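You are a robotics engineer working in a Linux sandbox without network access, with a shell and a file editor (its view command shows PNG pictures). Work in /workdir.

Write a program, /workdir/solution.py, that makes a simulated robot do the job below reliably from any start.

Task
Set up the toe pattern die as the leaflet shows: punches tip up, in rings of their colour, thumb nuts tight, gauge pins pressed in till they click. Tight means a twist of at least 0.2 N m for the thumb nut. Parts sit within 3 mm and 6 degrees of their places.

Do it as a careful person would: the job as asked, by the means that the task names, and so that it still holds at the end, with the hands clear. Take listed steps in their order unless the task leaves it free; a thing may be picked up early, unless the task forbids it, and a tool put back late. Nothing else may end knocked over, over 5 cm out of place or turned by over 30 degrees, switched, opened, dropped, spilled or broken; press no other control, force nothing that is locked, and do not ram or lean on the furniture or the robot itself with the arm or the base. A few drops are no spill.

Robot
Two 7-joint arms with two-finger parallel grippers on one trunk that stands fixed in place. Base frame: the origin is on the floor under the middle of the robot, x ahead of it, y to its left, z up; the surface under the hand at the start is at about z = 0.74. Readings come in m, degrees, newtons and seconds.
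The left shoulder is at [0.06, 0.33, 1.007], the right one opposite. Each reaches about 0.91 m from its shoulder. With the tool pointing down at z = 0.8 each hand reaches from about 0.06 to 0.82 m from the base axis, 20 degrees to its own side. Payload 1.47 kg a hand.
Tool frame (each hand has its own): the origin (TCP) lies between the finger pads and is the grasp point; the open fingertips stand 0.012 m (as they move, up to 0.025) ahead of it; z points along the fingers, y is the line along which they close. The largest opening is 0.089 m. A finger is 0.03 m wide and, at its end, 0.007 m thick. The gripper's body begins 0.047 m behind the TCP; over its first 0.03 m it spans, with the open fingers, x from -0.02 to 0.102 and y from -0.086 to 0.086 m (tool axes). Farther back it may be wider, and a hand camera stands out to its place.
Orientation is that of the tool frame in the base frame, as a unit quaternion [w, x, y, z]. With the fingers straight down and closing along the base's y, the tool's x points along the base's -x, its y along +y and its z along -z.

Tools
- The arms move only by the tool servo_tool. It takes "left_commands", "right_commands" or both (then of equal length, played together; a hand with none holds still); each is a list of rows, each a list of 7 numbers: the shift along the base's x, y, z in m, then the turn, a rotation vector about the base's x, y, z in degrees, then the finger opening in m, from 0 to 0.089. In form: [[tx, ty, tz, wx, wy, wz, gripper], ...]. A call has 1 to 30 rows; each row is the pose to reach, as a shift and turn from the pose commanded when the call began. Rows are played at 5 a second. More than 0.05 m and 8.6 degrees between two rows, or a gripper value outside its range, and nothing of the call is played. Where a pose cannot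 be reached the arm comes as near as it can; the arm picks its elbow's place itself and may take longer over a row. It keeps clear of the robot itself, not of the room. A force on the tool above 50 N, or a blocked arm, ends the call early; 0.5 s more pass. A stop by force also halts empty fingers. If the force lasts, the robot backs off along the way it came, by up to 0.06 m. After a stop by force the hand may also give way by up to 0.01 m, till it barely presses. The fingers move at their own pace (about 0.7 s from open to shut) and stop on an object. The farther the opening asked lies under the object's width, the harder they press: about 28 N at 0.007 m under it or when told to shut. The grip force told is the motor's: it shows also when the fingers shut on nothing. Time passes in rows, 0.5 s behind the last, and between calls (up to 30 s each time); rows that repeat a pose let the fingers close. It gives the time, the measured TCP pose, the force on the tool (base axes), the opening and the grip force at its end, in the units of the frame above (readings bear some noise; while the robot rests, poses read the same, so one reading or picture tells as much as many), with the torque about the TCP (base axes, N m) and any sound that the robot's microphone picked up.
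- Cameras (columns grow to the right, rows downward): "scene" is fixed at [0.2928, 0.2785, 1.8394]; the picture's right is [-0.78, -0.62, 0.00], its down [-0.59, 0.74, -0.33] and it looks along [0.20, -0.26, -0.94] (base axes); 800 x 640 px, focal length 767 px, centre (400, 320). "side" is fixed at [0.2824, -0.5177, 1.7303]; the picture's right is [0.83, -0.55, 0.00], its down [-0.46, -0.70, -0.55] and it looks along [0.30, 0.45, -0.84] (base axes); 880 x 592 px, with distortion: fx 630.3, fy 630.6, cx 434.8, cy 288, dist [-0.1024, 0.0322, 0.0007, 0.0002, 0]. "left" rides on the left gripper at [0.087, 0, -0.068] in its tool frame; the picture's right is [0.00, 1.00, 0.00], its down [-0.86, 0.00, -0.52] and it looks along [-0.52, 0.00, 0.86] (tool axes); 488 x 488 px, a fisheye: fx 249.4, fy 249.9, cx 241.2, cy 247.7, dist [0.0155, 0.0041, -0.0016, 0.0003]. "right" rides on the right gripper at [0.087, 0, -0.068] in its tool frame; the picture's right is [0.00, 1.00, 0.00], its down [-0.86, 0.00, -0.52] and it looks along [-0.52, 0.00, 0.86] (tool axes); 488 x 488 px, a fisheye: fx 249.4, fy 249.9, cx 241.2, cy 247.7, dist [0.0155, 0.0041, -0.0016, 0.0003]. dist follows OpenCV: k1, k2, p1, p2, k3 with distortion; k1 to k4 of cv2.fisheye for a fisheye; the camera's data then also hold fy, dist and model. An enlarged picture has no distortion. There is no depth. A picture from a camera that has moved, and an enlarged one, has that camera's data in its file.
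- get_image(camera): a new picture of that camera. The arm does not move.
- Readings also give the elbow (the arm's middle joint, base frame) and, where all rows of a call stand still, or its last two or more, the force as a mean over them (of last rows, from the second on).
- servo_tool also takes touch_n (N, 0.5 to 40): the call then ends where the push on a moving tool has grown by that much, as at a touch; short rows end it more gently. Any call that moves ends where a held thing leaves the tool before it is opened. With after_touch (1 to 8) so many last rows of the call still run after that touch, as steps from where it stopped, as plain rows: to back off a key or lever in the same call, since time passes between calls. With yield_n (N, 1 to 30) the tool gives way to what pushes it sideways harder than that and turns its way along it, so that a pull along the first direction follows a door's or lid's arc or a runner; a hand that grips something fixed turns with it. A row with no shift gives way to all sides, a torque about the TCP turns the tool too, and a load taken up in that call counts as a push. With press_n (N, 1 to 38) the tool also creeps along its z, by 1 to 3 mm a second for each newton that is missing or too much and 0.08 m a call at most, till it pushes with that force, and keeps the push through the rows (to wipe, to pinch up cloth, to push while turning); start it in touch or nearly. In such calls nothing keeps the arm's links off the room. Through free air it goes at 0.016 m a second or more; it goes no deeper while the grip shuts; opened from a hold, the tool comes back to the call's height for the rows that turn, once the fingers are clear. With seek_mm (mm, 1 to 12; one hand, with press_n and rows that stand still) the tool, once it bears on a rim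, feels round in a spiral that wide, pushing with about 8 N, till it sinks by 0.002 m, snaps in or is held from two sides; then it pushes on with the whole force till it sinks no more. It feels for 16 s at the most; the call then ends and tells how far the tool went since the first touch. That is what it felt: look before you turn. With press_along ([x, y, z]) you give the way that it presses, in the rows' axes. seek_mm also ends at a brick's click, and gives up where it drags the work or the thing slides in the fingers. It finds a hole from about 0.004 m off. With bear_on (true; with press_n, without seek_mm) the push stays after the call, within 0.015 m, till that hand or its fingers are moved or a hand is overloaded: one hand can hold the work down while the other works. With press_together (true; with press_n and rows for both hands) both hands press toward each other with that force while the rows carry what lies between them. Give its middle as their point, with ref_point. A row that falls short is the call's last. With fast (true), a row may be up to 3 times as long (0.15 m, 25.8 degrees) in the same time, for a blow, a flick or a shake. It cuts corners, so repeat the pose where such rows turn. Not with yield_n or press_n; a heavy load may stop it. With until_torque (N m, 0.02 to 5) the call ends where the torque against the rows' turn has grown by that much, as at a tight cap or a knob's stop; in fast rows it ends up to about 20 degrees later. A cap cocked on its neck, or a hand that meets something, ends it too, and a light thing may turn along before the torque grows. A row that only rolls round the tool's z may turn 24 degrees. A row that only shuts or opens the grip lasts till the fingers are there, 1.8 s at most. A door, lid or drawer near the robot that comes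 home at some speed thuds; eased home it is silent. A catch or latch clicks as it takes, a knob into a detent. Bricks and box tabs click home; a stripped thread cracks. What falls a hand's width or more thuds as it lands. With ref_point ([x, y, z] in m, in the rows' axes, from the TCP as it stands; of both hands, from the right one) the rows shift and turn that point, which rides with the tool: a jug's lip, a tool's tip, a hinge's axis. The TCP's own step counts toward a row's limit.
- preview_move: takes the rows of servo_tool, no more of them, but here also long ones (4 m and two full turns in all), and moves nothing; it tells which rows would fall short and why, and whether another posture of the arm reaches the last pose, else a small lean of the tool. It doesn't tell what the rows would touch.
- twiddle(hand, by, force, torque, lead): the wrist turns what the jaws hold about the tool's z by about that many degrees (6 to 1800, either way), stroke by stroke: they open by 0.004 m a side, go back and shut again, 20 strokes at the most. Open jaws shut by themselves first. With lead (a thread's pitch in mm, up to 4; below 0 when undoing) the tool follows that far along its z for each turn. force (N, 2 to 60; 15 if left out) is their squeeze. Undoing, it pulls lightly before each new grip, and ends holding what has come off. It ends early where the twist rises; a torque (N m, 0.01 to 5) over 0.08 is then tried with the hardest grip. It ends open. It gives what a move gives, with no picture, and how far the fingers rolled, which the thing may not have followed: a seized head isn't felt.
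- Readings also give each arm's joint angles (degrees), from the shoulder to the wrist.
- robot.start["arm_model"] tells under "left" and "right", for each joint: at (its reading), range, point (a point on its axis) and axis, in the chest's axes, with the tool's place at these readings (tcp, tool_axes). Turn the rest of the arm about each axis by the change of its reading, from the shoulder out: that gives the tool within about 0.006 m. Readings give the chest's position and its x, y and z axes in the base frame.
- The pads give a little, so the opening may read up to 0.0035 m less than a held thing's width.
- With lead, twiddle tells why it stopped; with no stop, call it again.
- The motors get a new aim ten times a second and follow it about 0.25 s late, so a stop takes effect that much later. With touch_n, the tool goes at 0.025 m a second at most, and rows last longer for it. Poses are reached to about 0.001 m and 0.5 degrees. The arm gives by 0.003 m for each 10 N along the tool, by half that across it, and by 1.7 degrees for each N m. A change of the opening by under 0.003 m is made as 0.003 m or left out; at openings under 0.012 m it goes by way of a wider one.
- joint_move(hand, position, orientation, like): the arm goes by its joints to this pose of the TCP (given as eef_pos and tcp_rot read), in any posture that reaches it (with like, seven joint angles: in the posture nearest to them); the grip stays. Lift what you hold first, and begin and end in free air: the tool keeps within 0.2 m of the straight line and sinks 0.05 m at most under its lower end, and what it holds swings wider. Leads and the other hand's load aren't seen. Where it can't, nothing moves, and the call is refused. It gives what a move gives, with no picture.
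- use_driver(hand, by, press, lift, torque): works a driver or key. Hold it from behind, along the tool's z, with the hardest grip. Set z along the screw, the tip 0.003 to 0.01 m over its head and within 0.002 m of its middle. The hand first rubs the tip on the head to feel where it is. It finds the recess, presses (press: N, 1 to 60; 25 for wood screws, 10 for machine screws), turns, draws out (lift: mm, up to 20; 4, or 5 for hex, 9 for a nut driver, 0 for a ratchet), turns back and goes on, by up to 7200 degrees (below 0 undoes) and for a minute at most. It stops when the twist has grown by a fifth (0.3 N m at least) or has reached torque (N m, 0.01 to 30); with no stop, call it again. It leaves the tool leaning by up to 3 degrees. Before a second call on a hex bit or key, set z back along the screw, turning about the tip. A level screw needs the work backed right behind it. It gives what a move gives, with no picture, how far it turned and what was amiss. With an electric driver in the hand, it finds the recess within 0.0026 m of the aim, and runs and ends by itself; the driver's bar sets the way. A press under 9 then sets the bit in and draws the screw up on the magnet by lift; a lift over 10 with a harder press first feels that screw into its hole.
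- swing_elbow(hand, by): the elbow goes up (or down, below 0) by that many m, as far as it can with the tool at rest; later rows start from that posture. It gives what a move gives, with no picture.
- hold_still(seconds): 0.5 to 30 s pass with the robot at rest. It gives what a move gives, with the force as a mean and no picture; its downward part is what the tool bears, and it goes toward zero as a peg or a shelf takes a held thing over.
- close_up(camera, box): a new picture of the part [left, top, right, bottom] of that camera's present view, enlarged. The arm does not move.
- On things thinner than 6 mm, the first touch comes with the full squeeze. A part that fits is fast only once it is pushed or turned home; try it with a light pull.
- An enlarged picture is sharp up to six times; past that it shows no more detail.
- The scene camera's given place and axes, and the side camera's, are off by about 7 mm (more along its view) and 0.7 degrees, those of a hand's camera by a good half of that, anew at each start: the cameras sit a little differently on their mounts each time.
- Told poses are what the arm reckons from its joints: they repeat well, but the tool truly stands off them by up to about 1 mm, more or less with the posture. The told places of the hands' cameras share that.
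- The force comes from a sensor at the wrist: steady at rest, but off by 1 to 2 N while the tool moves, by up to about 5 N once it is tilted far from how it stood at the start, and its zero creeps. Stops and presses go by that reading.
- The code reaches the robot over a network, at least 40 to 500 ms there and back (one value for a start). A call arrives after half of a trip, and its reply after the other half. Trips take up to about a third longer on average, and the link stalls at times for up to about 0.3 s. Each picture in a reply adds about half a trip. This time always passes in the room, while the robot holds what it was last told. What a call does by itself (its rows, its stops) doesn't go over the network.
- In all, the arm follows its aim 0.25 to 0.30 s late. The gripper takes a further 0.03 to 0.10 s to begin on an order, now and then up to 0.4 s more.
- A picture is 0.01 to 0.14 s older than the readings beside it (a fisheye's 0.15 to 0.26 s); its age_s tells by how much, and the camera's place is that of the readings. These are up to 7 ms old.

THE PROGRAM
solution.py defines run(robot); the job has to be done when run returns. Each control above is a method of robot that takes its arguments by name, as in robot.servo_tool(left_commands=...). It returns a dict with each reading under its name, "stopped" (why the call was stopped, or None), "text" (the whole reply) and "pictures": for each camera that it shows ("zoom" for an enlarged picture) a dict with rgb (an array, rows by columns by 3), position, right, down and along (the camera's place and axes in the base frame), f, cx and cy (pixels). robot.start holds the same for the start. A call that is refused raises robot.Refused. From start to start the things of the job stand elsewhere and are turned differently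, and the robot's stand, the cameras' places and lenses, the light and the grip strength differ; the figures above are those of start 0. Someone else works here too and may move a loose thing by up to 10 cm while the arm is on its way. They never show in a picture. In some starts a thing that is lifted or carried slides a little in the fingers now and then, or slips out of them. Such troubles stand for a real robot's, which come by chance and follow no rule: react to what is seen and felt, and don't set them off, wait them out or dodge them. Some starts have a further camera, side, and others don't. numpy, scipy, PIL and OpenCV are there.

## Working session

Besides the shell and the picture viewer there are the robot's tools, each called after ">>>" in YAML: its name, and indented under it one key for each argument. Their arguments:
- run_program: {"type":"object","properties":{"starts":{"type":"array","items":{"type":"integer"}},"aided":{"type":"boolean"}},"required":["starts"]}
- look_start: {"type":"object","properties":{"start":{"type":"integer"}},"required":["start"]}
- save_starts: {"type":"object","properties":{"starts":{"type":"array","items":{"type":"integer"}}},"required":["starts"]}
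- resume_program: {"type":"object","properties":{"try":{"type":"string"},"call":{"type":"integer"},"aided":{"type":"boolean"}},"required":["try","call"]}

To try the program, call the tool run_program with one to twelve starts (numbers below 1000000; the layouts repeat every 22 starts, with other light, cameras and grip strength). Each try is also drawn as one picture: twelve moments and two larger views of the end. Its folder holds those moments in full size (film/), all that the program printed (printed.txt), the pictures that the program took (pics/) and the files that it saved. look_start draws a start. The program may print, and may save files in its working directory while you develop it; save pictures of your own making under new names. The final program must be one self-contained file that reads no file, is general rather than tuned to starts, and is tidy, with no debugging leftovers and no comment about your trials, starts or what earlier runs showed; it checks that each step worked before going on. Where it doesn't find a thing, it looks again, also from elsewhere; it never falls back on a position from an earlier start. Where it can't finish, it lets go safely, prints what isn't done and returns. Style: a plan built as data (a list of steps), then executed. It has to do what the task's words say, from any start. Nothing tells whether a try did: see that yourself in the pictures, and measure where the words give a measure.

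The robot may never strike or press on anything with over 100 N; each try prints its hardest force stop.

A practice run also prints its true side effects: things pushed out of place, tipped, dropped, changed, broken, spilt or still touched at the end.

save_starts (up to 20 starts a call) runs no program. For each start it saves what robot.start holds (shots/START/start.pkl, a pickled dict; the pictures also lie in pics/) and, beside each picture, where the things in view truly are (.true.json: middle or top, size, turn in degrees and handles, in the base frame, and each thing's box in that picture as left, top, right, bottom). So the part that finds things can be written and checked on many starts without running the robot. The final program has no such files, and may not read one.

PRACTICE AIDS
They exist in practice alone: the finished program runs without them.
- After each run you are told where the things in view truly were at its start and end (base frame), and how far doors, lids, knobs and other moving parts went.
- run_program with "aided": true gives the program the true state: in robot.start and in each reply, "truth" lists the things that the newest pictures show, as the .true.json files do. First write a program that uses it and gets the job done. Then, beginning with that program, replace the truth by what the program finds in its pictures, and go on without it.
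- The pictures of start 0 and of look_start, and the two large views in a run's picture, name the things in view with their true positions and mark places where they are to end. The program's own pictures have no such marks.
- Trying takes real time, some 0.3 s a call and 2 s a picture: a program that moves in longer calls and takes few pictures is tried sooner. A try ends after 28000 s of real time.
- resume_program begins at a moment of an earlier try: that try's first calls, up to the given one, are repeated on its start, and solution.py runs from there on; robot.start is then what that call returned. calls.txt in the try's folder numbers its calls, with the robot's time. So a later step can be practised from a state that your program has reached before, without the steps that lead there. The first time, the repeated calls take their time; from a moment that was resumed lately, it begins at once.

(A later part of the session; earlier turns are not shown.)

```bash
cd /workdir; cat src/p6_job.py src/p7_main.py
```

```text
# ---------------------------------------------------------------- the job

class Job:
    CRUISE = TABLE + 108
    VIEWPOINTS = [(0, 0, 0), (100, -90, -30), (-40, -130, 20), (110, 50, -20)]
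    TAPS = [(0, 0), (-1, 0), (1, 0), (0, 1), (0, -1), (-2, 0), (2, 0)]
    ATTEMPTS = 16

    def __init__(self, robot):
        self.robot = robot
        self.arms = [Arm(robot, "left"), Arm(robot, "right")]
        self.bench, self.last = Bench(), None
        self.turns = cycle((10, -35, 45, -10))

    def planner(self):
        return Planner(self.bench, self.arms)

    # ---- getting about

    def lifted(self, arm, tool):
        """The tool pose, raised till the empty hand passes over everything on the bench."""
        lowest = apply(tool, hand_points(round(arm.gap))[0])[:, 2].min()
        return arm.drawn_in(raised(tool, max(0, self.CRUISE - lowest)))

    def skimming(self, arm, route):
        """The route at a finger's breadth over what lies under the hand and its load, which so has not far to fall."""
        ground = cv2.dilate(self.bench.relief(), np.ones((9, 9))) + 13
        load = apply(arm.hold, box_points(arm.load.shape.low, arm.load.shape.high, 6))
        points = np.vstack([hand_points(round(arm.gap))[0], load])
        heights = [pose[2, 3] + (ground[cell_of(apply(pose, points))] - apply(pose, points)[:, 2]).max() for pose in route]
        return [arm.drawn_in(raised(pose, z - pose[2, 3])) for pose, z in zip(route, maximum_filter1d(heights, 3))]

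    def lane(self, arm, goal):
        """Poses by which a held plate comes to the die low and in front of the studs, rather than high over them."""
        front = shifted(goal, (-52, 0, 0))
        entry = rigid(goal[:3, :3], (min(arm.aim[0], front[0, 3]), arm.aim[1], goal[2, 3]))
        return [entry, front] if arm.load.kind in PLATES and apart(arm.aimed, goal) > 60 else []

    def cross(self, arm, goal, opening=None, via=()):
        """Up, across and down to the goal, drawing back on the way where the leaflet is too near."""
        gap, stride = arm.gap if opening is None else opening, 12 if arm.load else 45
        start, end = (arm.aimed, goal) if arm.load else (self.lifted(arm, arm.aimed), self.lifted(arm, goal))
        skip = [thing for thing in self.bench.things if thing.kind != "leaflet"]
        if not np.allclose(start, arm.aimed, atol=1):
            arm.move(start, stride=stride, rest=0)
        for back in (0, 50, 100, 150):
            middle = [shifted(start, (-back, 0, 0)), shifted(end, (-back, 0, 0))] if back else via
            route = arm.route([*middle, end], 0.8 * stride)
            if arm.load:
                route = self.skimming(arm, [start, *route])
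            if min(self.bench.clearance(pose, gap, skip) for pose in route) > 0:
                break
        arm.mind_posture(route, self.bench.middle()[1] + Bench.LEFT_WALL - 30)
        arm.move(*route, goal, opening=opening, stride=stride)

    def park(self, arm, viewpoint=(0, 0, 0)):
        """Takes the hand out of the other's way, to where its camera overlooks the bench."""
        middle = self.bench.middle()[1] if self.bench.one("die") else -10
        place = np.array((490, middle + 270, 1040) if arm.side == "left" else (460, middle - 320, 1040))
        tool = tool_pose(place + np.multiply(viewpoint, (1, arm.outward, 1)), 0, 30)
        if arm.twisted and not arm.load:
            arm.move(self.lifted(arm, arm.aimed), rest=0)
            arm.unwind(tool)
        if not np.allclose(tool, arm.aimed, atol=5):
            self.cross(arm, tool, None if arm.load else 89)

    def travel(self, arm, goal, opening=None, via=()):
        for other in sorted(self.arms, key=lambda other: other is arm):
            if other is not arm or arm.twisted and not arm.load:
                self.park(other)
        self.cross(arm, goal, opening, via)

    def back_off(self, arm):
        """Takes the push off the hand, loosens empty fingers and draws the hand straight up."""
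        if arm.force[2] > 10:
            arm.move(raised(arm.pose, 3), rest=0)
        if not arm.load:
            arm.grip(min(arm.gap + 5, 89))
        arm.unlock_elbow()
        if arm.pose[2, 3] < self.CRUISE + 25:
            arm.move(arm.drawn_in(raised(arm.aimed, LOOK_HEIGHT)), stride=10)

    # ---- looking

    def overlook(self, attempt):
        """Whole pictures of the bench from both hands; each attempt looks from elsewhere."""
        for arm in self.arms:
            self.park(arm, self.VIEWPOINTS[attempt % len(self.VIEWPOINTS)])
        return [arm.look() for arm in self.arms]

    def look_round(self, place, size, turn):
        """Two enlarged pictures of a square of the bench round a place (x, y), from opposite sides."""
        spot, views = at(*place, TABLE), []
        arm = min(self.arms, key=lambda arm: apart(spot, at(*arm.shoulder)))
        headings = arm.bearing(spot) + turn + np.array([-90, 90])
        for heading in sorted(headings, key=lambda heading: abs(heading - arm.aim[3])):
            tool = arm.drawn_in(tool_pose((*place, TABLE + 160), heading))
            while self.bench.clearance(tool, 89, plenty=10) < 10:
                tool = shifted(tool, 0.05 * (arm.shoulder - tool[:3, 3]))
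            self.travel(arm, tool, 89)
            views.append(self.bench.hushed(arm.zoom(Slab(size, size, 55), spot, 0)))
        return views

    def calibrate(self, arm):
        """Finds how the hand's camera truly sits, from views of the die with the wrist turned. Gives the die's pose."""
        die = self.bench.one("die")
        bearing = arm.bearing(die.pose)
        above = arm.drawn_in(tool_pose(die.pose[:3, 3] + (-20, 0, 185), 0))[:3, 3]
        poses = [tool_pose(above, bearing + turn) for turn in (-100, 0, 100)]
        views = []
        for tool in poses + [tool_pose(above + (-60, 0, 10), bearing, 20)]:
            self.travel(arm, tool, 89)
            views.append(arm.zoom(die.shape, die.pose, 22))
        correction, pose, good = calibration(views, die.shape, die.pose)
        if good < 3:
            raise Setback(f"the {arm.side} camera did not see the die well")
        arm.correction = correction
        return pose

    def find_die(self, attempt):
        bench = self.bench
        bench.things = []
        bench.find_slab("die", "blue", [TABLE], self.overlook(attempt), True)
        if not bench.one("die"):
            raise Setback("the die is not in sight")
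        die = levelled(np.mean([self.calibrate(arm) for arm in self.arms], axis=0), TABLE)
        bench.things = [Thing("die", die)] + [Thing("stud", die @ STUD_LINE @ at(*place)) for place in STUDS]
        bench.things += [Thing("lug", die @ at(-7.5, y), 1) for y in (-138, 138)]

    def survey(self, attempt):
        """Finds anew the things laid out on the bench, and looks from elsewhere while something is missing."""
        bench = self.bench
        bench.forget([thing for thing in bench.loose("block", *HANDLING) if not thing.astray])
        for viewpoint in range(attempt, attempt + 3):
            views = self.overlook(viewpoint)
            bench.find_leaflet(views)
            if not bench.one("block"):
                bench.find_slab("block", "wood", [TABLE], views, bench.free_cells("die", "rack"))
            bench.find_plates(views)
            bench.find_rings(self.arms, views)
            if not bench.lacks("leaflet", "block", *PLATES, *LYING_LOOSE):
                break
        block, arm = bench.one("block"), self.arms[1]
        if block:
            self.travel(arm, arm.drawn_in(block.pose @ tool_pose((5, 0, 150), 0)), 89)
            bench.stock_block(arm)

    def search(self, kind, places):
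        """Looks for a lost part round the places in turn, and at each lead from two more sides. Tells whether it is found."""
        bench, shape = self.bench, SHAPES[kind]
        length = (shape.high - shape.low).max()
        for place in places:
            turn, bar, found = next(self.turns), 0.17 if np.linalg.norm(place - places[0]) < 60 else 0.24, None
            for lead in bench.leads(kind, self.look_round(place, 125 + 0.7 * length, turn), place, bar - 0.11):
                views = self.look_round(lead.centre[:2], 15 + length, turn - np.copysign(50, turn))
                guesses = [lead.pose, end_for_end(shape, lead.pose)] if stance_of(lead.pose) == LYING else [lead.pose]
                for score, thing in bench.sightings(kind, views, guesses):
                    if score > bar:
                        bar, found = score, thing
                if bar > 0.3:
                    break
            if found:
                bench.things.append(found)
                return True
        return False

    def examine(self, arm, thing, kinds, doubts, *searches):
        """Measures a part as the best fitting of the kinds, from other sides too where need be."""
        here, centre, self.last = arm.aimed, at(*thing.centre), thing
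        for turn in (0, 40, -40):
            if turn:
                self.travel(arm, self.lifted(arm, centre @ at(yaw=turn) @ inverse(centre) @ here))
            view = self.bench.close_view(arm, thing, 6 + max(searches[0][:3]) + 8 * thing.astray)
            fits = {kind: fit([view], SHAPES[kind], thing.pose, doubts, *searches) for kind in kinds}
            kind = max(fits, key=lambda kind: fits[kind].support)
            pose, seen = fits[kind].pose, fits[kind].support > 0.55
            if not seen:
                score, pose = likeliest([self.bench.hushed(view, thing)], SHAPES[kind], [pose, thing.pose])
                seen = score > (0.17 if thing.astray else 0.35)
            if seen:
                thing.kind, thing.pose, thing.doubt = kind, pose, 0.3
                return
        self.bench.dismiss(thing)
        raise Setback(f"the {thing.kind} is not where it should be")

    # ---- taking a part

    def take(self, grasp):
        """Looks closely at the part and grips it. Tells whether it did; it doesn't where the look calls for a new choice."""
        bench, (_, arm, thing, grip, opening) = self.bench, grasp
        kind, expected, lying = thing.kind, thing.pose, stance_of(thing.pose) == LYING
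        self.travel(arm, raised(expected @ grip.tool, LOOK_HEIGHT), open_gap(grip.gap))
        if bench.in_block(thing):
            bench.follow_block(arm)
            self.examine(arm, thing, RINGS if kind in RINGS else [kind], (1, 1, 0.3, 0.5, 0.5, 0), (3.5, 3.5, 0, 0, 0, 0))
            bench.holes.add(min(SLOTS, key=lambda slot: apart(bench.one("block").pose @ at(*slot), thing.pose)))
        else:
            turn, span = 4 if kind in PLATES else 9 * lying, 5 if thing.astray else 11
            self.examine(arm, thing, [kind], (5, 5, 0.3, 0.2 * (not lying), 0.2, turn), (span, span, 0, 0, 0, turn))
        if thing.kind != kind or apart(thing.pose, expected) > 5:
            return False
        tool = thing.pose @ grip.tool
        bench.tried.append(tool)
        arm.move(raised(tool, LOOK_HEIGHT), raised(tool, 22), opening=opening, rest=0)
        # A low part is only held where the fingers, which grow longer as they shut, come right down on the ground beside it.
        flat = thing.astray and bench.clearance(raised(tool, -3.5), grip.gap, [thing]) <= 0
        growth = max(0, finger_length(grip.gap) - finger_length(opening))
        if not arm.feel(raised(tool, -(4 + growth) * flat), 5, stride=2.5 if flat else 5):
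            if arm.pose[2, 3] + growth * flat - tool[2, 3] > 1.5:
                thing.misses += 1
                raise Setback(f"the fingers met something beside the {kind}")
            arm.move(raised(arm.aimed, 0.6 + growth), rest=0)
        aside = apply(inverse(tool), thing.centre)[0]
        if grip.gap == thing.shape.height and abs(aside) > 14:
            # Fingers that came down clear of a wall draw up to it, so as to get at both ends.
            arm.feel(arm.aimed @ at(aside - np.copysign(5, aside)), 3)
        if not arm.seize(thing, grip.gap):
            bench.dismiss(thing)
            raise Setback(f"the fingers missed the {kind}")
        bench.forget([thing])
        thing.step, thing.misses = None, 0
        arm.move(raised(arm.aimed, 22), stride=8, rest=0)
        return True

    def hand_over(self, giver, handover):
        """Offers the held rod to the other hand, which sees that it comes tip first and takes it. Gives that hand."""
        thing, (offer, taker, grip) = giver.load, handover
        self.travel(giver, offer)
        thing.pose = giver.pose @ giver.hold
        tool = thing.pose @ grip.tool
        self.cross(taker, tool @ at(z=-LOOK_HEIGHT), open_gap(grip.gap))
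        if thing.kind in RINGS and not self.tip_first(thing):
            giver.hold = end_for_end(thing.shape, giver.hold)
            raise Setback(f"the {thing.kind} is held by its tip")
        try:
            taker.feel(tool, 5)
            if np.linalg.norm(taker.pose[:3, 3] - tool[:3, 3]) > 5 or not taker.seize(thing, grip.gap):
                raise Setback(f"the other hand did not get hold of the {thing.kind}")
            giver.release()
        finally:
            empty = giver if taker.load else taker
            empty.grip(open_gap(grip.gap))
            empty.move(empty.aimed @ at(z=-LOOK_HEIGHT))
        return taker

    def tip_first(self, thing):
        """Whether a punch between the two hands fits what they see better as it is taken to lie than end for end."""
        views = [arm.zoom(thing.shape, thing.pose, 8) for arm in self.arms]
        this_way, that_way = (sum(fit([view], thing.shape, pose, (2,) * 6, (4, 4, 0, 0, 0, 0)).support for view in views)
                              for pose in (thing.pose, end_for_end(thing.shape, thing.pose)))
        return this_way > that_way

    def dislodge(self, thing):
        """Pushes or drags a part that the fingers cannot get round; it has to be sought anew."""
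        shove, self.last = self.planner().shove(thing), thing
        if shove:
            arm, tools = shove
            self.bench.tried.append(tools[0])
            self.travel(arm, raised(tools[0], LOOK_HEIGHT), 0)
            if thing.kind in PLATES:
                arm.feel(raised(tools[1], -4), 5)
                arm.wipe(tools[-1][:3, 3] - tools[1][:3, 3])
            elif arm.feel(tools[0], 5, stride=5):
                arm.feel(tools[-1], 8)
        self.bench.dismiss(thing)

    # ---- putting it down

    def measure_load(self, arm):
        """Finds how the part lies in the fingers."""
        thing = arm.load
        if thing.kind in PLATES:
            turn, thing.pose = np.eye(4), arm.pose @ arm.hold
            found = self.bench.measure(arm, thing, (1, 3, 2, 3, 0.7, 0.7), (0, 6, 6, 6, 0, 0), (2, 0, 0, 0, 0, 1))
        else:
            turn = at(yaw=np.degrees(np.arctan2(arm.hold[1, 0], -arm.hold[1, 1])))
            thing.pose = arm.pose @ arm.hold @ turn
            found = self.bench.measure(arm, thing, (0.7, 1, 2.5, 1, 4, 0), (0, 2.5, 12, 0, 0, 0), (0, 0, 0, 2, 14, 0))
        if found.support > 0.55:
            # One view tells depth poorly, so a part that has not clearly slid keeps its height.
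            pose, ray = found.pose, found.pose[:3, 3] - arm.eye[:3, 3]
            slide = pose[2, 3] - thing.pose[2, 3]
            if thing.kind in STANDING_IN_BLOCK and abs(slide) < 2:
                pose = shifted(pose, -ray * slide / ray[2])
            arm.hold = inverse(arm.pose) @ pose @ inverse(turn)

    def sight(self, arm, goal, pose):
        """Where a pose that belongs to the goal lies, going by a look at the goal's guide from the hand."""
        if not goal.guide:
            return pose
        self.bench.things.append(arm.load)
        found = self.bench.measure(arm, goal.guide, (2, 2, 0.5, 0.2, 0.2, 1), (2.5, 2.5, 0, 0, 0, 0))
        self.bench.forget([arm.load])
        return found.pose @ inverse(goal.guide.pose) @ pose if found.support > 0.5 else pose

    def let_down(self, arm, goal, target, drop):
        """Lowers the part to drop over the target, tapping round for the way in. Tells whether it got deep enough."""
        def tool(height, offset):
            return shifted(target, apply(at(yaw=heading_of(arm.pose)), (*offset, height))) @ inverse(arm.hold)

        if not arm.feel(tool(goal.mouth + 4, (0, 0)), 6, stride=5):
            raise Setback(f"something is in the way of the {arm.load.kind}")
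        for offset in self.TAPS:
            arm.move(tool(goal.mouth + 3, offset), stride=10)
            arm.feel(tool(drop if goal.guide else -2, offset), 5)
            if (arm.pose @ arm.hold)[2, 3] - target[2, 3] < goal.drop + 1.5 or not goal.guide:
                return True
        return False

    def put(self, arm, goal):
        """Sets the held part on the goal, lets go and sees that it rests there."""
        thing, lying = arm.load, stance_of(goal.poses[0]) == LYING
        for _ in range(3):
            setting = self.planner().setting(arm, thing, arm.hold, arm.gap, goal)
            if not setting:
                raise Setback(f"the hand has no room to set the {thing.kind} down")
            self.bench.tried.append(setting.pose @ inverse(arm.hold))
            over = raised(setting.pose, goal.mouth + HOVER) @ inverse(arm.hold)
            self.travel(arm, over, via=self.lane(arm, over) if goal.step else ())
            if not lying:
                self.measure_load(arm)
            target = self.sight(arm, goal, setting.pose)
            if self.let_down(arm, goal, target, setting.drop):
                break
        else:
            raise Setback(f"the {thing.kind} does not go in")
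        push = HANDLING[thing.kind].push if goal.step else 0
        thing.fast = push > 0 and arm.push(arm.hold[:3, 3], target[:3, 3] + (0, 0, setting.drop - 2), push)
        thing.pose, thing.astray = goal.poses[0] if lying else setting.pose, not goal.guide
        arm.release()
        arm.move(arm.drawn_in(raised(arm.aimed, LOOK_HEIGHT)))
        self.bench.things.append(thing)
        if goal.guide:
            self.confirm(arm, thing, target, goal.mouth, goal.mouth if push else 2.5)
            thing.pose = setting.pose

    def confirm(self, arm, thing, pose, leeway, slack=2.5):
        """Sees that the part is at the pose. It is sought up to leeway higher, and passes up to slack."""
        thing.pose, plate = pose, thing.kind in PLATES
        self.examine(arm, thing, [thing.kind], (0.7, 0.7, 4, 1, 1, 0.7 * plate), (2, 2, min(leeway, 14), 0, 0, 0))
        if thing.pose[2, 3] - pose[2, 3] > slack:
            thing.astray = True
            raise Setback(f"the {thing.kind} stands too high")
        thing.pose, thing.doubt = pose, 0.0

    # ---- the steps

    def seat(self, step, height):
        return self.bench.one("die").pose @ STUD_LINE @ at(*step.place, height)

    def bring(self, step):
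        """Brings a part to rest at the step's place, one that has gone astray before any other. Gives the part."""
        bench, handling = self.bench, HANDLING[step.kind]
        rest = self.seat(step, handling.rest)
        goal = Goal(turned_round(step.kind, rest), handling.drop - handling.rest, handling.mouth - handling.rest,
                    bench.one(handling.guide), step)
        for _ in range(12):
            things = bench.loose(step.kind)
            if not things:
                self.last = Thing(step.kind, rest)
                raise Setback(f"no {step.kind} is in sight")
            for thing in things:
                sunk = thing.pose[2, 3] - rest[2, 3] < (goal.mouth if handling.push else 2)
                if sunk and apart(thing.pose, rest) < 2 and tilt_of(thing.pose) < 4:
                    thing.pose, thing.doubt = levelled(rest, thing.pose[2, 3]), 0.0
                    return thing
            things = [thing for thing in things if thing.astray] or things
            move = self.planner().move(things, goal)
            if not move:
                if things[0].astray:
                    self.dislodge(things[0])
                raise Setback(f"the hands cannot get at the {step.kind}")
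            grasp, place = move
            if self.take(grasp):
                arm, place = (self.hand_over(grasp.arm, place), goal) if isinstance(place, Handover) else (grasp.arm, place)
                self.put(arm, place)
                if place is goal:
                    return grasp.thing
        raise Setback(f"the {step.kind} could not be brought to its place")

    def stand_over(self, thing, depth, gap):
        """Brings the best placed hand over a part on the die, and gives the arm and the tool's pose at the part."""
        arm, tool = best_approach(self.arms, thing, depth, gap)
        self.travel(arm, arm.drawn_in(raised(tool, LOOK_HEIGHT)), open_gap(thing.shape.width))
        expected, top = thing.pose, (0, 0, thing.shape.height)
        self.examine(arm, thing, [thing.kind], (0.7, 0.7, 4, 1, 1, 0), (2, 2, 11, 0, 0, 0))
        return arm, shifted(tool, apply(thing.pose, top) - apply(expected, top))

    def screw_tight(self, nut, seat):
        arm, tool = self.stand_over(nut, 13, nut.shape.width)
        arm.move(raised(tool, 16))
        if not arm.feel(tool, 5):
            raise Setback("the fingers met something beside the thumb nut")
        if not any(arm.screw(1800, TWIST) >= TIGHT for _ in range(6)):
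            raise Setback("the thumb nut does not come tight")
        arm.move(arm.drawn_in(raised(arm.aimed, LOOK_HEIGHT)))
        self.confirm(arm, nut, seat, 9)

    def press_home(self, pin, seat):
        """Pushes on the head of a pin that has not yet clicked, with shut fingers."""
        arm, tool = self.stand_over(pin, 0, 0)
        head, proud = apply(pin.pose, (0, 0, pin.shape.height)), pin.pose[2, 3] - seat[2, 3]
        arm.move(raised(tool, 10), opening=0, rest=4)
        clicked = arm.push(apply(inverse(tool), head), head - (0, 0, proud + 5), 34)
        arm.move(arm.drawn_in(raised(arm.aimed, LOOK_HEIGHT)))
        self.confirm(arm, pin, seat, 11)
        if not clicked and proud > 1:
            raise Setback("the gauge pin did not click")

    def do(self, step):
        thing = next((thing for thing in self.bench.things if thing.step is step), None) or self.bring(step)
        thing.step, thing.astray = step, False
        if step.finish and not thing.fast:
            getattr(self, step.finish)(thing, self.seat(step, HANDLING[step.kind].seat))
        thing.fast = True

    def steps_left(self):
        return [step for step in PLAN if not any(thing.step is step and thing.fast for thing in self.bench.things)]

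    # ---- setbacks

    def free_hands(self):
        """Draws the hands back and puts down what they hold."""
        for arm in sorted(self.arms, key=lambda arm: arm.pose[2, 3]):
            self.back_off(arm)
            if arm.load:
                planner = self.planner()
                goals = [goal for goal in planner.stands(arm.load) + planner.beds(arm.load)
                         if planner.setting(arm, arm.load, arm.hold, arm.gap, goal)]
                if not goals:
                    raise Setback(f"there is no place to put the {arm.load.kind} down")
                self.put(arm, goals[0])

    def take_stock(self, attempt):
        """Surveys the bench anew. A lost part is sought where it was last before that, and farther and farther round after."""
        lost = self.last if self.last and self.bench.lacks(self.last.kind) else None
        if not (lost and self.search(lost.kind, [lost.centre[:2]])):
            self.survey(attempt)
            if lost and self.bench.lacks(lost.kind) and not self.search(lost.kind, self.bench.beat(lost.centre[:2])):
                raise Impasse(f"the {lost.kind} cannot be found")

    def persist(self, action):
        """Runs action(attempt) till it meets no setback."""
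        for attempt in range(self.ATTEMPTS):
            try:
                if attempt:
                    self.free_hands()
                return action(attempt)
            except (Setback, self.robot.Refused) as setback:
                print("Setback:", setback)
        raise Impasse("new attempts do not help")

    def carry_out(self, step):
        def action(attempt):
            if attempt:
                self.take_stock(attempt - 1)
            self.do(step)

        self.bench.tried = []
        self.persist(action)

    def withdraw(self, attempt):
        """Parks the hands. A part for which no better place turns up is lowered till it touches, and let go."""
        for arm in self.arms:
            if arm.load:
                arm.feel(raised(arm.aimed, -130), 5)
                arm.release()
        for arm in sorted(self.arms, key=lambda arm: arm.pose[2, 3]):
            self.park(arm)


def run(robot):
    job = Job(robot)
    try:
        job.persist(job.find_die)
        job.persist(job.survey)
        while job.steps_left():
            job.carry_out(job.steps_left()[0])
    except Impasse as impasse:
        print("Giving up:", impasse)
        with suppress(Impasse):
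            job.persist(lambda _: job.free_hands())
    with suppress(Impasse):
        job.persist(job.withdraw)
    for step in job.steps_left():
        print(f"Not done: the {step.kind} at {step.place}")
    if not job.steps_left():
        print("The die is set up.")
```

```bash
cd /workdir; cat src/dev.py src/devrun.py; cat tmp/show.sh; cat tmp/mont.py; cat tmp/ds.py; cat tmp/plan_all.py; cat tmp/ed.py
```

```text
# ================================================================ development harness
import pickle as _pickle, time as _time, os as _os, traceback as _tb

class _Proxy:
    def __init__(s, robot, n=0):
        s._r, s.n, s.start, s.Refused = robot, n, robot.start, robot.Refused
        s.t = robot.start.get('time', 0); s.truth = robot.start.get('truth')
    def __getattr__(s, name):
        f = getattr(s._r, name)
        def call(**kw):
            t = _time.time()
            r = f(**kw); s.n += 1; s.t = r.get('time', s.t); s.truth = r.get('truth') or s.truth
            h = 'left' if ('left_commands' in kw or kw.get('hand') == 'left' or kw.get('camera') == 'left') else 'right'
            opts = {k: v for k, v in kw.items() if not k.endswith('_commands')}
            if name in ('close_up', 'get_image'):
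                _log(f'  #{s.n} {name} {opts}')
            else:
                extra = [l for l in r['text'].split('\n') if l.strip() and not l.startswith(('left_', 'right_', 'chest', 'time', 'left joints', 'right joints'))]
                rows = kw.get(h + '_commands', [])
                _log(f"  #{s.n} t{s.t:.0f} {name[:5]} {h[0]} {len(rows)} {opts or ''} p{np.round(np.array(r[h+'_eef_pos'])*1e3,1).tolist()} g{r[h+'_finger_gap']*1e3:.1f} F{r[h+'_wrist_force']} j{[int(v) for v in r[h+'_joint angles']]} ey{r[h+'_elbow'][1]:.2f} {extra or ''}")
            return r
        return call

_LOG = open('log.txt', 'w')
def _log(*a):
    _LOG.write(' '.join(str(x) for x in a) + '\n'); _LOG.flush()
_print = print
def print(*a):
    _log('>>', *a)
    _print(f'#{_R.n}', *a)
_R = None
def _p6(M):
    return np.round(np.r_[M[:3, 3], Rotation.from_matrix(M[:3, :3]).as_rotvec(degrees=True)], 2).tolist()
_fit, _nfit = fit, [0]
_QUIET = [False]
def fit(views, shape, guess, doubts, *searches):
    out = _fit(views, shape, guess, doubts, *searches); view = views[0]
    if _QUIET[0]: return out
    name = next((k for k, v in SHAPES.items() if v is shape), '?'); _nfit[0] += 1
    tag = f"f{_R.n:04d}_{_nfit[0]:03d}_{name.replace(' ', '_')}"
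    _log(f'    {tag} sup {out.support:.2f}/{out.shown} at {np.round(out.pose[:3,3],2).tolist()} yaw {yaw_of(out.pose):.2f} d {_p6(inverse(guess) @ out.pose)}')
    im = np.ascontiguousarray(view.picture['rgb'][..., ::-1])
    for P, c in ((guess, (255, 128, 0)), (out.pose, (0, 0, 255))):
        pts, _ = shown_outline(view, shape, P)
        if len(pts):
            for u in view.project(apply(P, pts)):
                cv2.circle(im, (int(u[0] * 16), int(u[1] * 16)), 12, c, -1, cv2.LINE_AA, 4)
    cv2.imwrite(tag + '.jpg', im, [cv2.IMWRITE_JPEG_QUALITY, 85])
    pic = dict(view.picture); pic['rgb'] = cv2.imencode('.jpg', np.ascontiguousarray(pic['rgb']), [cv2.IMWRITE_JPEG_QUALITY, 97, cv2.IMWRITE_JPEG_SAMPLING_FACTOR, cv2.IMWRITE_JPEG_SAMPLING_FACTOR_444])[1]
    _pickle.dump(dict(pic=pic, corr=inverse(view.told) @ view.pose, screens=view.screens, kind=name, guess=guess, doubts=doubts, searches=searches, out=tuple(out)), open(tag + '.pkl', 'wb'))
    return out
_move = Arm.move
def _move2(self, *a, **k):
    try:
        return _move(self, *a, **k)
    finally:
        _log('      aim err', np.round(self.coordinates(self.pose, self.aim[3]) - self.aim, 1).tolist())
Arm.move = _move2

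_choose = Planner.move
def _choose2(self, things, goal):
    t = _time.process_time()
    mv = _choose(self, things, goal)
    if not mv: return mv
    g, p = mv
    _log(f'  -- choose {g.thing.kind} at {np.round(g.thing.pose[:3,3],1).tolist()} {g.arm.side} att {np.round(attitude_of(g.thing.pose @ g.grip.tool)).tolist()} gap {g.grip.gap:.0f}/{g.opening:.0f} cost {g.cost:.1f} {"" if p is goal else "HANDOVER " + str(np.round(p.offer[:3,3]).tolist()) if isinstance(p, Handover) else "STOPOVER " + str((np.round(p.poses[0][:3,3]).tolist(), stance_of(p.poses[0])))} cpu {_time.process_time()-t:.1f}')
    return g, p
Planner.move = _choose2
_setting = Job.let_down
def _let_down(self, arm, goal, target, drop):
    _log(f'  -- let_down target {np.round(target[:3,3],2).tolist()} drop {drop:.1f} att {np.round(attitude_of(target @ inverse(arm.hold)),1).tolist()} hold {_p6(arm.hold)}')
    return _setting(self, arm, goal, target, drop)
Job.let_down = _let_down
_survey = Job.survey
def _survey2(self, attempt):
    try:
        return _survey(self, attempt)
    finally:
        for t in self.bench.things:
            _log(f'      {t.kind} {np.round(t.pose[:3,3],1).tolist()} yaw {yaw_of(t.pose):.1f} {"placed" if t.step else ""}')
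Job.survey = _survey2

def _plain(o, memo):
    if id(o) in memo: return ('@ref', id(o))
    if isinstance(o, (Job, Arm, Bench, Thing, Linkage)):
        memo[id(o)] = 1
        return ('@obj', id(o), type(o).__name__, {k: _plain(v, memo) for k, v in vars(o).items() if k not in ('robot', 'turns')})
    if isinstance(o, Step): return ('@step', PLAN.index(o))
    if isinstance(o, list): return [_plain(v, memo) for v in o]
    return o
def _build(o, memo, robot):
    if isinstance(o, tuple) and o and isinstance(o[0], str):
        if o[0] == '@ref': return memo[o[1]]
        if o[0] == '@step': return PLAN[o[1]]
        if o[0] == '@obj':
            x = memo[o[1]] = object.__new__(globals()[o[2]])
            for k, v in o[3].items(): setattr(x, k, _build(v, memo, robot))
            if o[2] in ('Arm', 'Job'): x.robot = robot
            if o[2] == 'Thing': x.misses = 0
            return x
    if isinstance(o, list): return [_build(v, memo, robot) for v in o]
    return o
def _save(job, k):
    _pickle.dump((_R.n, _plain(job, {})), open(f'state{k}.pkl', 'wb'))
    _log(f'==== state {k} at call {_R.n}, real {_time.time()-_T0:.0f} s, cpu {_time.process_time():.0f} s')
_T0 = _time.time()
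_play = Arm.play
_look_round = Job.look_round
def _look2(self, place, size, turn):
    _R.truth = []
    views = _look_round(self, place, size, turn); out = []
    for k, v in enumerate(views):
        pic = dict(v.picture); pic['rgb'] = cv2.imencode('.png', np.ascontiguousarray(pic['rgb']))[1]
        out.append(dict(pic=pic, corr=inverse(v.told) @ v.pose, screens=v.screens))
    _pickle.dump(dict(views=out, kind=self.last.kind, place=place, size=size, things=[(t.kind, t.pose, t.doubt, bool(t.step)) for t in self.bench.things], truth=_R.truth), open(f'look{_R.n:04d}.pkl', 'wb'))
    return views
Job.look_round = _look2
_sightings = Bench.sightings
def _sightings2(self, kind, views, guesses):
    _QUIET[0] = True
    try: out = _sightings(self, kind, views, guesses)
    finally: _QUIET[0] = False
    ims = [np.ascontiguousarray(v.picture['rgb'][..., ::-1]) for v in views]
    for k, (score, t) in enumerate(out[:3]):
        _log(f'  -- sighting {kind} {score:.2f} at {np.round(t.centre, 1).tolist()} tilt {tilt_of(t.pose):.0f} yaw {yaw_of(t.pose):.0f}')
        for im, v in zip(ims, views):
            pts = shown_outline(v, t.shape, t.pose)[0]
            if len(pts) and k == 0:
                for u in v.project(apply(t.pose, pts))[::2]: cv2.circle(im, (int(u[0] * 16), int(u[1] * 16)), 12, (0, 0, 255), -1, cv2.LINE_AA, 4)
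    cv2.imwrite(f's{_R.n:04d}.jpg', np.hstack([cv2.resize(im, (488, 488)) for im in ims]))
    return out
Bench.sightings = _sightings2
_tip = Job.tip_first
def _tip2(self, thing):
    giver, taker = sorted(self.arms, key=lambda a: not a.load)
    _R.truth = []; out = []
    for arm in (taker, giver):
        v = arm.zoom(thing.shape, thing.pose, 8)
        pic = dict(v.picture); pic['rgb'] = cv2.imencode('.png', np.ascontiguousarray(pic['rgb']))[1]
        out.append(dict(pic=pic, corr=inverse(v.told) @ v.pose, screens=v.screens))
    _pickle.dump(dict(views=out, kind=thing.kind, pose=thing.pose, giver=giver.pose, taker=taker.pose, truth=_R.truth), open(f'tip{_R.n:04d}.pkl', 'wb'))
    ok = _tip(self, thing)
    for t in _R.truth or []:
        if t['name'] == thing.kind and np.linalg.norm(np.array(t['centre']) * 1e3 - thing.centre) < 15:
            (_log if ok == (t['tilt'] < 90) else print)('tip check', ok, 'true tilt', t['tilt'])
    return ok
Job.tip_first = _tip2
_search = Job.search
def _search2(self, kind, places):
    ok = _search(self, kind, places)
    if ok:
        t = self.bench.things[-1]; print('found', kind, np.round(t.centre).tolist(), 'tilt', round(tilt_of(t.pose))); _save(self, f'f{_R.n}')
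    return ok
Job.search = _search2
def run(robot):
    global _R
    _R = robot = _Proxy(robot)
    try:
        try:
            if RESUME and robot.t > 0:
                def when(r):
                    n = _pickle.load(open(f'/workdir/runs/{r[0]}/state{r[1]}.pkl', 'rb'))[0]
                    ts = [(int(a), int(b)) for a, b in re.findall(r'#(\d+) t(\d+) ', open(f'/workdir/runs/{r[0]}/log.txt').read())]
                    return [b for a, b in ts if a <= n][-1]
                r = min(RESUME, key=lambda r: abs(when(r) - robot.t))
                robot.n, st = _pickle.load(open(f'/workdir/runs/{r[0]}/state{r[1]}.pkl', 'rb'))
                job = _build(st, {}, robot); job.turns = cycle((10, -35, 45, -10))
            else:
                job = Job(robot); job.persist(job.find_die); job.persist(job.survey)
            while job.steps_left() and PLAN.index(job.steps_left()[0]) < STOP:
                _save(job, f'{PLAN.index(job.steps_left()[0]):02d}')
                job.carry_out(job.steps_left()[0])
        except Impasse as e:
            print('Giving up:', e)
            with suppress(Impasse): job.persist(lambda _: job.free_hands())
        with suppress(Impasse): job.persist(job.withdraw)
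        print(f'ENDED at step {PLAN.index(job.steps_left()[0])}' if job.steps_left() else 'DONE', f't={robot.t:.0f}')
    except Exception:
        print(_tb.format_exc()[-700:])
_beat = Bench.beat
Bench.beat = lambda self, place: _beat(self, place)[:BEAT]
BEAT = 9
show () 
{ 
    awk -v a=$2 -v b=$3 '/^  #[0-9]+/{n=substr($1,2)+0} n>=a&&n<=b' runs/$1/log.txt | grep -v "aim err" | sed -e 's/ j\[[^]]*\] ey[-0-9.]*//' -e "s/{'camera': //" | cut -c1-${4:-170}
}
import sys,glob,cv2,numpy as np
run=sys.argv[1]; ims=[]; S=int(sys.argv[2])
for a in sys.argv[3:]:
    r=run
    if ':' in a: r,a=a.split(':')
    fs=sorted(glob.glob(f'runs/{r}/s{int(a[1:]):04d}.jpg') if a[0]=='s' else glob.glob(f'runs/{r}/f{int(a):04d}_*.jpg'))
    for f in fs[:1]:
        im=cv2.imread(f); parts=[im[:,:488],im[:,488:]] if a[0]=='s' else [im]
        for p in parts:
            p=cv2.resize(p,(S,S),interpolation=cv2.INTER_AREA); cv2.putText(p,a,(2,14),0,0.5,(0,255,255),1); ims.append(p)
n=max(1,1500//S); n=min(n,len(ims)); ims+=[ims[0]*0]*(-len(ims)%n)
cv2.imwrite('tmp/a.png',np.vstack([np.hstack(ims[i:i+n]) for i in range(0,len(ims),n)]))
import sys,pickle,glob; sys.path.insert(0,'.')
from lib_dev import *
exec(''.join(open(f).read() for f in sorted(glob.glob('src/p[1-9]*.py'))))
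def unpack(vs):
    out=[]
    for v in vs:
        p=dict(v['pic']); p['rgb']=cv2.imdecode(p['rgb'],1); out.append(View(p,v['corr'],v['screens']))
    return out
def loadds(f):
    d=pickle.load(open(f,'rb')); d['views']=unpack(d['views']); d['near']=unpack(d['near']); b=Bench()
    for k,pose,doubt,placed in d['things']:
        t=Thing(k,pose,doubt); t.step=PLAN[0] if placed else None; b.things.append(t)
    d['bench']=b; d['f']=f; t=d['t2']; d['c']=np.array(t['centre'])*1e3; d['tag']=f[-17:-13]+'/'+f[-8:-4]
    d['pose']=at(*d['c'],t['yaw'])@tipped(t['tilt'])@at(z=-SHAPES[d['kind']].height/2)
    return d
FILES=sorted(glob.glob('runs/027_start*/look*.pkl'))
def crop(v,p,r=45,size=200,pose=None,shape=None):
    c=v.project(np.array([p]))[0]; s=r/v.pixel_size(p)
    M=np.array([[size/2/s,0,size/2-c[0]*size/2/s],[0,size/2/s,size/2-c[1]*size/2/s]])
    im=cv2.warpAffine(np.ascontiguousarray(v.picture['rgb'][...,::-1]),M,(size,size),flags=cv2.INTER_AREA)
    if pose is not None:
        u=v.project(apply(pose,[(0,0,-8),(0,0,shape.height+8)]))@M[:,:2].T+M[:,2]
        for q,col in zip(u,((255,0,0),(0,0,255))): cv2.circle(im,tuple(int(x) for x in q),2,col,-1)
    return im
def loadfit(f):
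    d=pickle.load(open(f,'rb')); p=dict(d['pic']); p['rgb']=cv2.imdecode(p['rgb'],1)
    return View(p,d['corr'],d['screens']),d
def loadlook(f):
    d=pickle.load(open(f,'rb')); b=Bench()
    for k,pose,doubt,placed in d['things']:
        t=Thing(k,pose,doubt); t.step=PLAN[0] if placed else None; b.things.append(t)
    d['bench']=b; d['views']=[b.hushed(v) for v in unpack(d['views'])]
    return d
import sys,pickle,json,glob,time; sys.path.insert(0,'.')
exec(''.join(open(f).read() for f in sorted(glob.glob('src/p[1-9]*.py'))))
L=pickle.load(open('tmp/layouts.pkl','rb'))
class R: pass
def world(s):
    r=R(); r.start=pickle.load(open(f'shots/{s}/start.pkl','rb')); r.start.setdefault('stopped',None); r.start.setdefault('text','')
    job=Job(r); b=job.bench; l=L[s]
    die=Thing('die',at(*l['die'][:2,3],TABLE)); b.things=[die]
    b.things += [Thing("stud", die.pose @ STUD_LINE @ at(*place)) for place in STUDS]
    b.things += [Thing("lug", die.pose @ at(-7.5, y), 1) for y in (-138, 138)]
    b.things.append(Thing('leaflet',die.pose@at(140),6))
    seen=[]
    for n,p,yaw in l['things']:
        if n not in SHAPES or any(np.hypot(*(p-q))<5 for q in seen): continue
        seen.append(p)
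        z=760 if n in PLATES else 740 if n=='spring' else 745
        b.things.append(Thing(n,at(*p,z,yaw+90 if n!='spring' else 0),0.5 if z==745 else 1.5))
    b.find_plates([])
    P=b.all(*RINGS); yaw=yaw_of(P[0].pose); loc=apply(at(yaw=-yaw),[t.pose[:3,3] for t in P])
    c=(loc.min(0)+loc.max(0))/2; blk=at(yaw=yaw)@at(c[0],c[1],TABLE); b.things.append(Thing('block',blk,0.5))
    free=[blk@at(x,y,5) for x,y in SLOTS if min(apart(blk@at(x,y),t.pose) for t in P)>10]
    free.sort(key=lambda p:-p[0,3])
    b.things+=[Thing('gauge pin',p,0.5) for p in free[:2]]
    ns=[]
    for n in l['nuts']:
        if all(np.hypot(*(n-q))>45 for q in ns) and b.one('block').shape.distance(apply(inverse(blk),[[*n,745]]))[0]>10: ns.append(n)
    while len(ns)<2: ns.append(np.array([450.,-100-50*len(ns)]))
    b.things+=[Thing('thumb nut',at(*n,TABLE),1.5) for n in ns[:2]]
    return job
if __name__=='__main__':
  for s in map(int,sys.argv[1:]):
    job=world(s); b=job.bench; out=[]; t=time.time()
    for step in PLAN:
        h=HANDLING[step.kind]
        goal = Goal(turned_round(step.kind, job.seat(step, h.rest)), h.drop - h.rest, h.mouth - h.rest, b.one(h.guide), 36)
        for _ in range(3):
            try: g,pl=choose_move(b,job.arms,b.loose(step.kind),goal)
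            except Setback:
                out.append(step.kind[:2]+'--NONE'+str([x.pose[:2,3].round().tolist() for x in b.loose(step.kind)])); th=max(b.loose(step.kind),key=lambda x:x.pose[0,3]); break
            st=best_setting(b,g.arm,g.thing,inverse(g.grip.tool),g.grip.gap,pl); a=180-tilt_of(g.thing.pose@g.grip.tool); th=g.thing
            out.append(f"{step.kind[:2]}{g.arm.side[0].upper()}{a:.0f}/{st.drop:.0f}"+(f"({g.cost:.0f})" if g.cost>20 else '')+('' if pl is goal else '>>'))
            th.pose=st.pose
            if pl is goal: break
        th.pose,th.step,th.doubt=goal.poses[0],step,0
        if step.finish:
            arm,tool=best_stance(b,job.arms,th,*((13,28) if step.kind=='thumb nut' else (0,0))); out.append(f'[{arm.side[0]}{180-tilt_of(tool):.0f}]')
    print(s,' '.join(out),f'{time.time()-t:.0f}s',flush=True)
def sub(f,a,b):
    f='/workdir/src/'+f; s=open(f).read(); assert s.count(a)==1,(f,a,s.count(a)); open(f,'w').write(s.replace(a,b))
def between(f,a,b,new):
    f='/workdir/src/'+f; s=open(f).read(); i=s.index(a); j=s.index(b,i) if b else len(s); open(f,'w').write(s[:i]+new+s[j:])
P1,P2,P3,P4,PS,P5,P6,P7='p1_geometry.py p2_vision.py p3_arm.py p4_bench.py p4_search.py p5_planner.py p6_job.py p7_main.py'.split()
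```

```bash
cd /workdir; cp -r src src_v7; . tmp/show.sh; show 036_start2050 136 163 190; echo ------; show 036_start2051 215 234 190
```

```text
  #136 close_up 'right', 'box': [170, 225, 295, 385]}
    f0136_103_medium_punch sup 0.44/110 at [636.32, -60.55, 802.64] yaw -14.57 d [0.09, -0.29, -1.56, -0.76, -0.08, -0.0]
  #137 close_up 'right', 'box': [88, 181, 395, 333]}
    f0137_104_punch_holder sup 0.99/382 at [617.94, -58.53, 764.12] yaw -0.05 d [0.87, 1.19, 0.12, -0.11, 0.09, -0.14]
  -- let_down target [636.94, -58.55, 764.09] drop 0.0 att [-15.1, -2.2, -1.2] hold [-3.65, -2.44, 47.93, -177.06, -23.3, 3.07]
  #138 t308 servo r 5 {'touch_n': 6} p[641.5, -61.6, 833.9] g7.9 F[0.2, -0.1, -0.4] 
  #139 t310 servo r 3  p[641.6, -61.7, 833.3] g7.9 F[0.2, -0.1, -0.5] 
  #140 t312 servo r 10 {'touch_n': 5} p[642.0, -61.4, 828.7] g7.9 F[0.1, -0.2, -0.3] ["stopped in row 5 (right hand): the force on the tool changed by as much as was asked; the commanded pos
  #141 t314 servo r 3  p[641.1, -61.3, 832.9] g7.9 F[0.3, -0.4, -0.7] 
  #142 t316 servo r 10 {'touch_n': 5} p[641.8, -61.3, 828.0] g7.9 F[0.1, -0.2, -0.6] ["stopped in row 5 (right hand): the force on the tool changed by as much as was asked; the commanded pos
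  #143 t318 servo r 3  p[643.1, -61.6, 833.7] g7.9 F[0.3, -0.3, -0.7] 
  #144 t320 servo r 10 {'touch_n': 5} p[643.5, -61.4, 827.5] g7.9 F[0.4, -0.2, -0.4] ["stopped in row 6 (right hand): the force on the tool changed by as much as was asked; the commanded pos
  #145 t321 servo r 3  p[642.4, -60.5, 833.3] g7.9 F[0.2, -0.2, -0.5] 
  #146 t324 servo r 10 {'touch_n': 5} p[642.7, -60.7, 827.0] g7.9 F[0.4, -0.4, -0.3] ["stopped in row 6 (right hand): the force on the tool changed by as much as was asked; the commanded pos
  #147 t325 servo r 3  p[641.8, -61.9, 833.2] g7.9 F[0.3, -0.2, -0.8] 
  #148 t328 servo r 10 {'touch_n': 5} p[642.8, -62.6, 826.3] g7.9 F[2.0, 0.1, -0.4] ["stopped in row 6 (right hand): the force on the tool changed by as much as was asked; the commanded pose
  #149 t329 servo r 3  p[640.0, -60.4, 833.4] g7.9 F[1.2, 1.7, -0.6] 
  #150 t331 servo r 10 {'touch_n': 5} p[641.1, -60.6, 826.4] g7.9 F[1.5, 0.6, 0.2] ["stopped in row 5 (right hand): the force on the tool changed by as much as was asked; the commanded pose 
  #151 t333 servo r 3  p[643.2, -61.7, 832.7] g7.9 F[0.1, -0.1, -0.8] 
  #152 t335 servo r 10 {'touch_n': 5} p[644.3, -61.7, 825.6] g7.9 F[0.1, -0.3, -0.4] ["stopped in row 6 (right hand): the force on the tool changed by as much as was asked; the commanded pos
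  #153 t338 servo r 9  p[641.7, -59.7, 852.0] g7.9 F[0.3, -0.3, -0.5] 
  #154 close_up 'right', 'box': [170, 225, 295, 385]}
    f0154_105_medium_punch sup 0.40/126 at [630.37, -62.85, 798.37] yaw 15.07 d [-6.37, -1.74, -5.83, -1.53, 9.52, -0.02]
  #155 close_up 'right', 'box': [75, 181, 384, 333]}
    f0155_106_punch_holder sup 0.97/393 at [616.79, -58.99, 764.14] yaw -0.22 d [-0.28, 0.73, 0.14, -0.06, 0.05, -0.32]
  -- let_down target [635.79, -59.07, 764.12] drop 0.0 att [14.7, -2.2, -1.2] hold [-3.65, -2.44, 47.93, -177.06, -23.3, 3.07]
  #156 t342 servo r 5 {'touch_n': 6} p[641.6, -59.7, 833.8] g7.9 F[0.4, 0.0, -0.4] 
  #157 t344 servo r 3  p[641.6, -59.5, 833.1] g7.9 F[0.1, 0.1, -0.4] 
  #158 t346 servo r 10 {'touch_n': 5} p[643.2, -59.2, 824.4] g7.9 F[0.3, -0.3, -0.6] ["stopped in row 7 (right hand): the force on the tool changed by as much as was asked; the commanded pos
  #159 t348 servo r 3  p[641.9, -59.4, 824.6] g12.8 F[0.2, -0.1, -0.5] 
  #160 t350 servo r 4  p[641.7, -59.6, 869.7] g12.8 F[0.3, -0.3, -0.3] 
  #161 close_up 'right', 'box': [186, 181, 287, 311]}
    f0161_107_medium_punch sup 0.38/130 at [636.0, -59.74, 769.52] yaw -0.23 d [0.21, -0.68, 5.4, -1.34, -0.63, -0.0]
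  #162 t353 servo r 1  p[641.6, -59.5, 874.4] g12.8 F[0.2, -0.2, -0.2] 
  #163 t356 servo r 8  p[640.5, -56.1, 873.7] g12.8 F[0.4, -0.4, -0.5] 
------
  #215 t394 servo r 10 {'touch_n': 5} p[667.5, -65.5, 829.8] g8.0 F[0.1, -0.1, 0.1] ["stopped in row 5 (right hand): the force on the tool changed by as much as was asked; the commanded pose
  #216 t396 servo r 3  p[667.2, -67.9, 832.6] g8.0 F[0.1, -0.1, -0.7] 
  #217 t397 servo r 10 {'touch_n': 5} p[667.0, -68.0, 829.8] g8.0 F[0.4, 0.2, -0.3] ["stopped in row 5 (right hand): the force on the tool changed by as much as was asked; the commanded pose
  #218 t398 servo r 3  p[667.7, -66.9, 833.2] g8.0 F[0.3, -0.1, -0.9] 
  #219 t400 servo r 10 {'touch_n': 5} p[668.4, -66.4, 829.6] g8.0 F[0.0, -0.1, 0.3] ["stopped in row 5 (right hand): the force on the tool changed by as much as was asked; the commanded pose
  #220 t401 servo r 3  p[665.5, -66.7, 832.9] g8.0 F[0.0, -0.3, -0.7] 
  #221 t403 servo r 10 {'touch_n': 5} p[666.1, -66.4, 828.8] g8.0 F[0.4, -0.3, -0.8] ["stopped in row 5 (right hand): the force on the tool changed by as much as was asked; the commanded pos
  #222 t404 servo r 3  p[666.4, -64.9, 833.3] g8.0 F[0.3, -0.4, -0.7] 
  #223 t406 servo r 10 {'touch_n': 5} p[666.9, -65.3, 829.2] g8.0 F[0.4, -0.6, -0.6] ["stopped in row 5 (right hand): the force on the tool changed by as much as was asked; the commanded pos
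  #224 t407 servo r 3  p[666.5, -68.8, 833.1] g8.0 F[0.4, -0.2, -0.8] 
  #225 t409 servo r 10 {'touch_n': 5} p[667.1, -68.4, 829.7] g8.0 F[0.2, -0.2, -0.3] ["stopped in row 5 (right hand): the force on the tool changed by as much as was asked; the commanded pos
  #226 t414 servo r 20  p[665.1, -68.6, 855.6] g8.0 F[0.1, -0.4, -0.9] 
  #227 t416 servo r 9  p[664.8, -68.9, 852.1] g8.0 F[0.2, -0.3, -0.6] 
  #228 close_up 'right', 'box': [189, 228, 308, 381]}
    f0228_138_small_punch sup 0.50/143 at [662.4, -69.29, 802.1] yaw 89.97 d [-1.1, 4.16, -1.95, 2.73, 1.61, 0.01]
  #229 close_up 'right', 'box': [178, 30, 323, 315]}
    f0229_139_punch_holder sup 0.95/332 at [665.86, -10.57, 764.36] yaw 0.02 d [-0.42, 0.09, 0.36, 0.06, 0.0, 0.29]
  -- let_down target [665.88, -67.57, 764.31] drop 0.0 att [90.0, 0.7, 1.3] hold [0.31, 2.84, 48.0, 178.67, 0.04, 1.05]
  #230 t418 servo r 5 {'touch_n': 6} p[663.8, -68.6, 834.5] g8.0 F[0.4, -0.1, -0.7] 
  #231 t420 servo r 3  p[663.6, -68.6, 833.6] g8.0 F[0.5, -0.2, -0.8] 
  #232 t421 servo r 10 {'touch_n': 5} p[664.5, -68.2, 829.5] g8.0 F[0.3, -0.2, -0.1] ["stopped in row 5 (right hand): the force on the tool changed by as much as was asked; the commanded pos
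  #233 t423 servo r 3  p[664.2, -69.8, 833.8] g8.0 F[0.2, -0.2, -0.6] 
  #234 t424 servo r 10 {'touch_n': 5} p[665.0, -69.3, 829.7] g8.0 F[0.1, -0.4, 0.1] ["stopped in row 5 (right hand): the force on the tool changed by as much as was asked; the commanded pose
```

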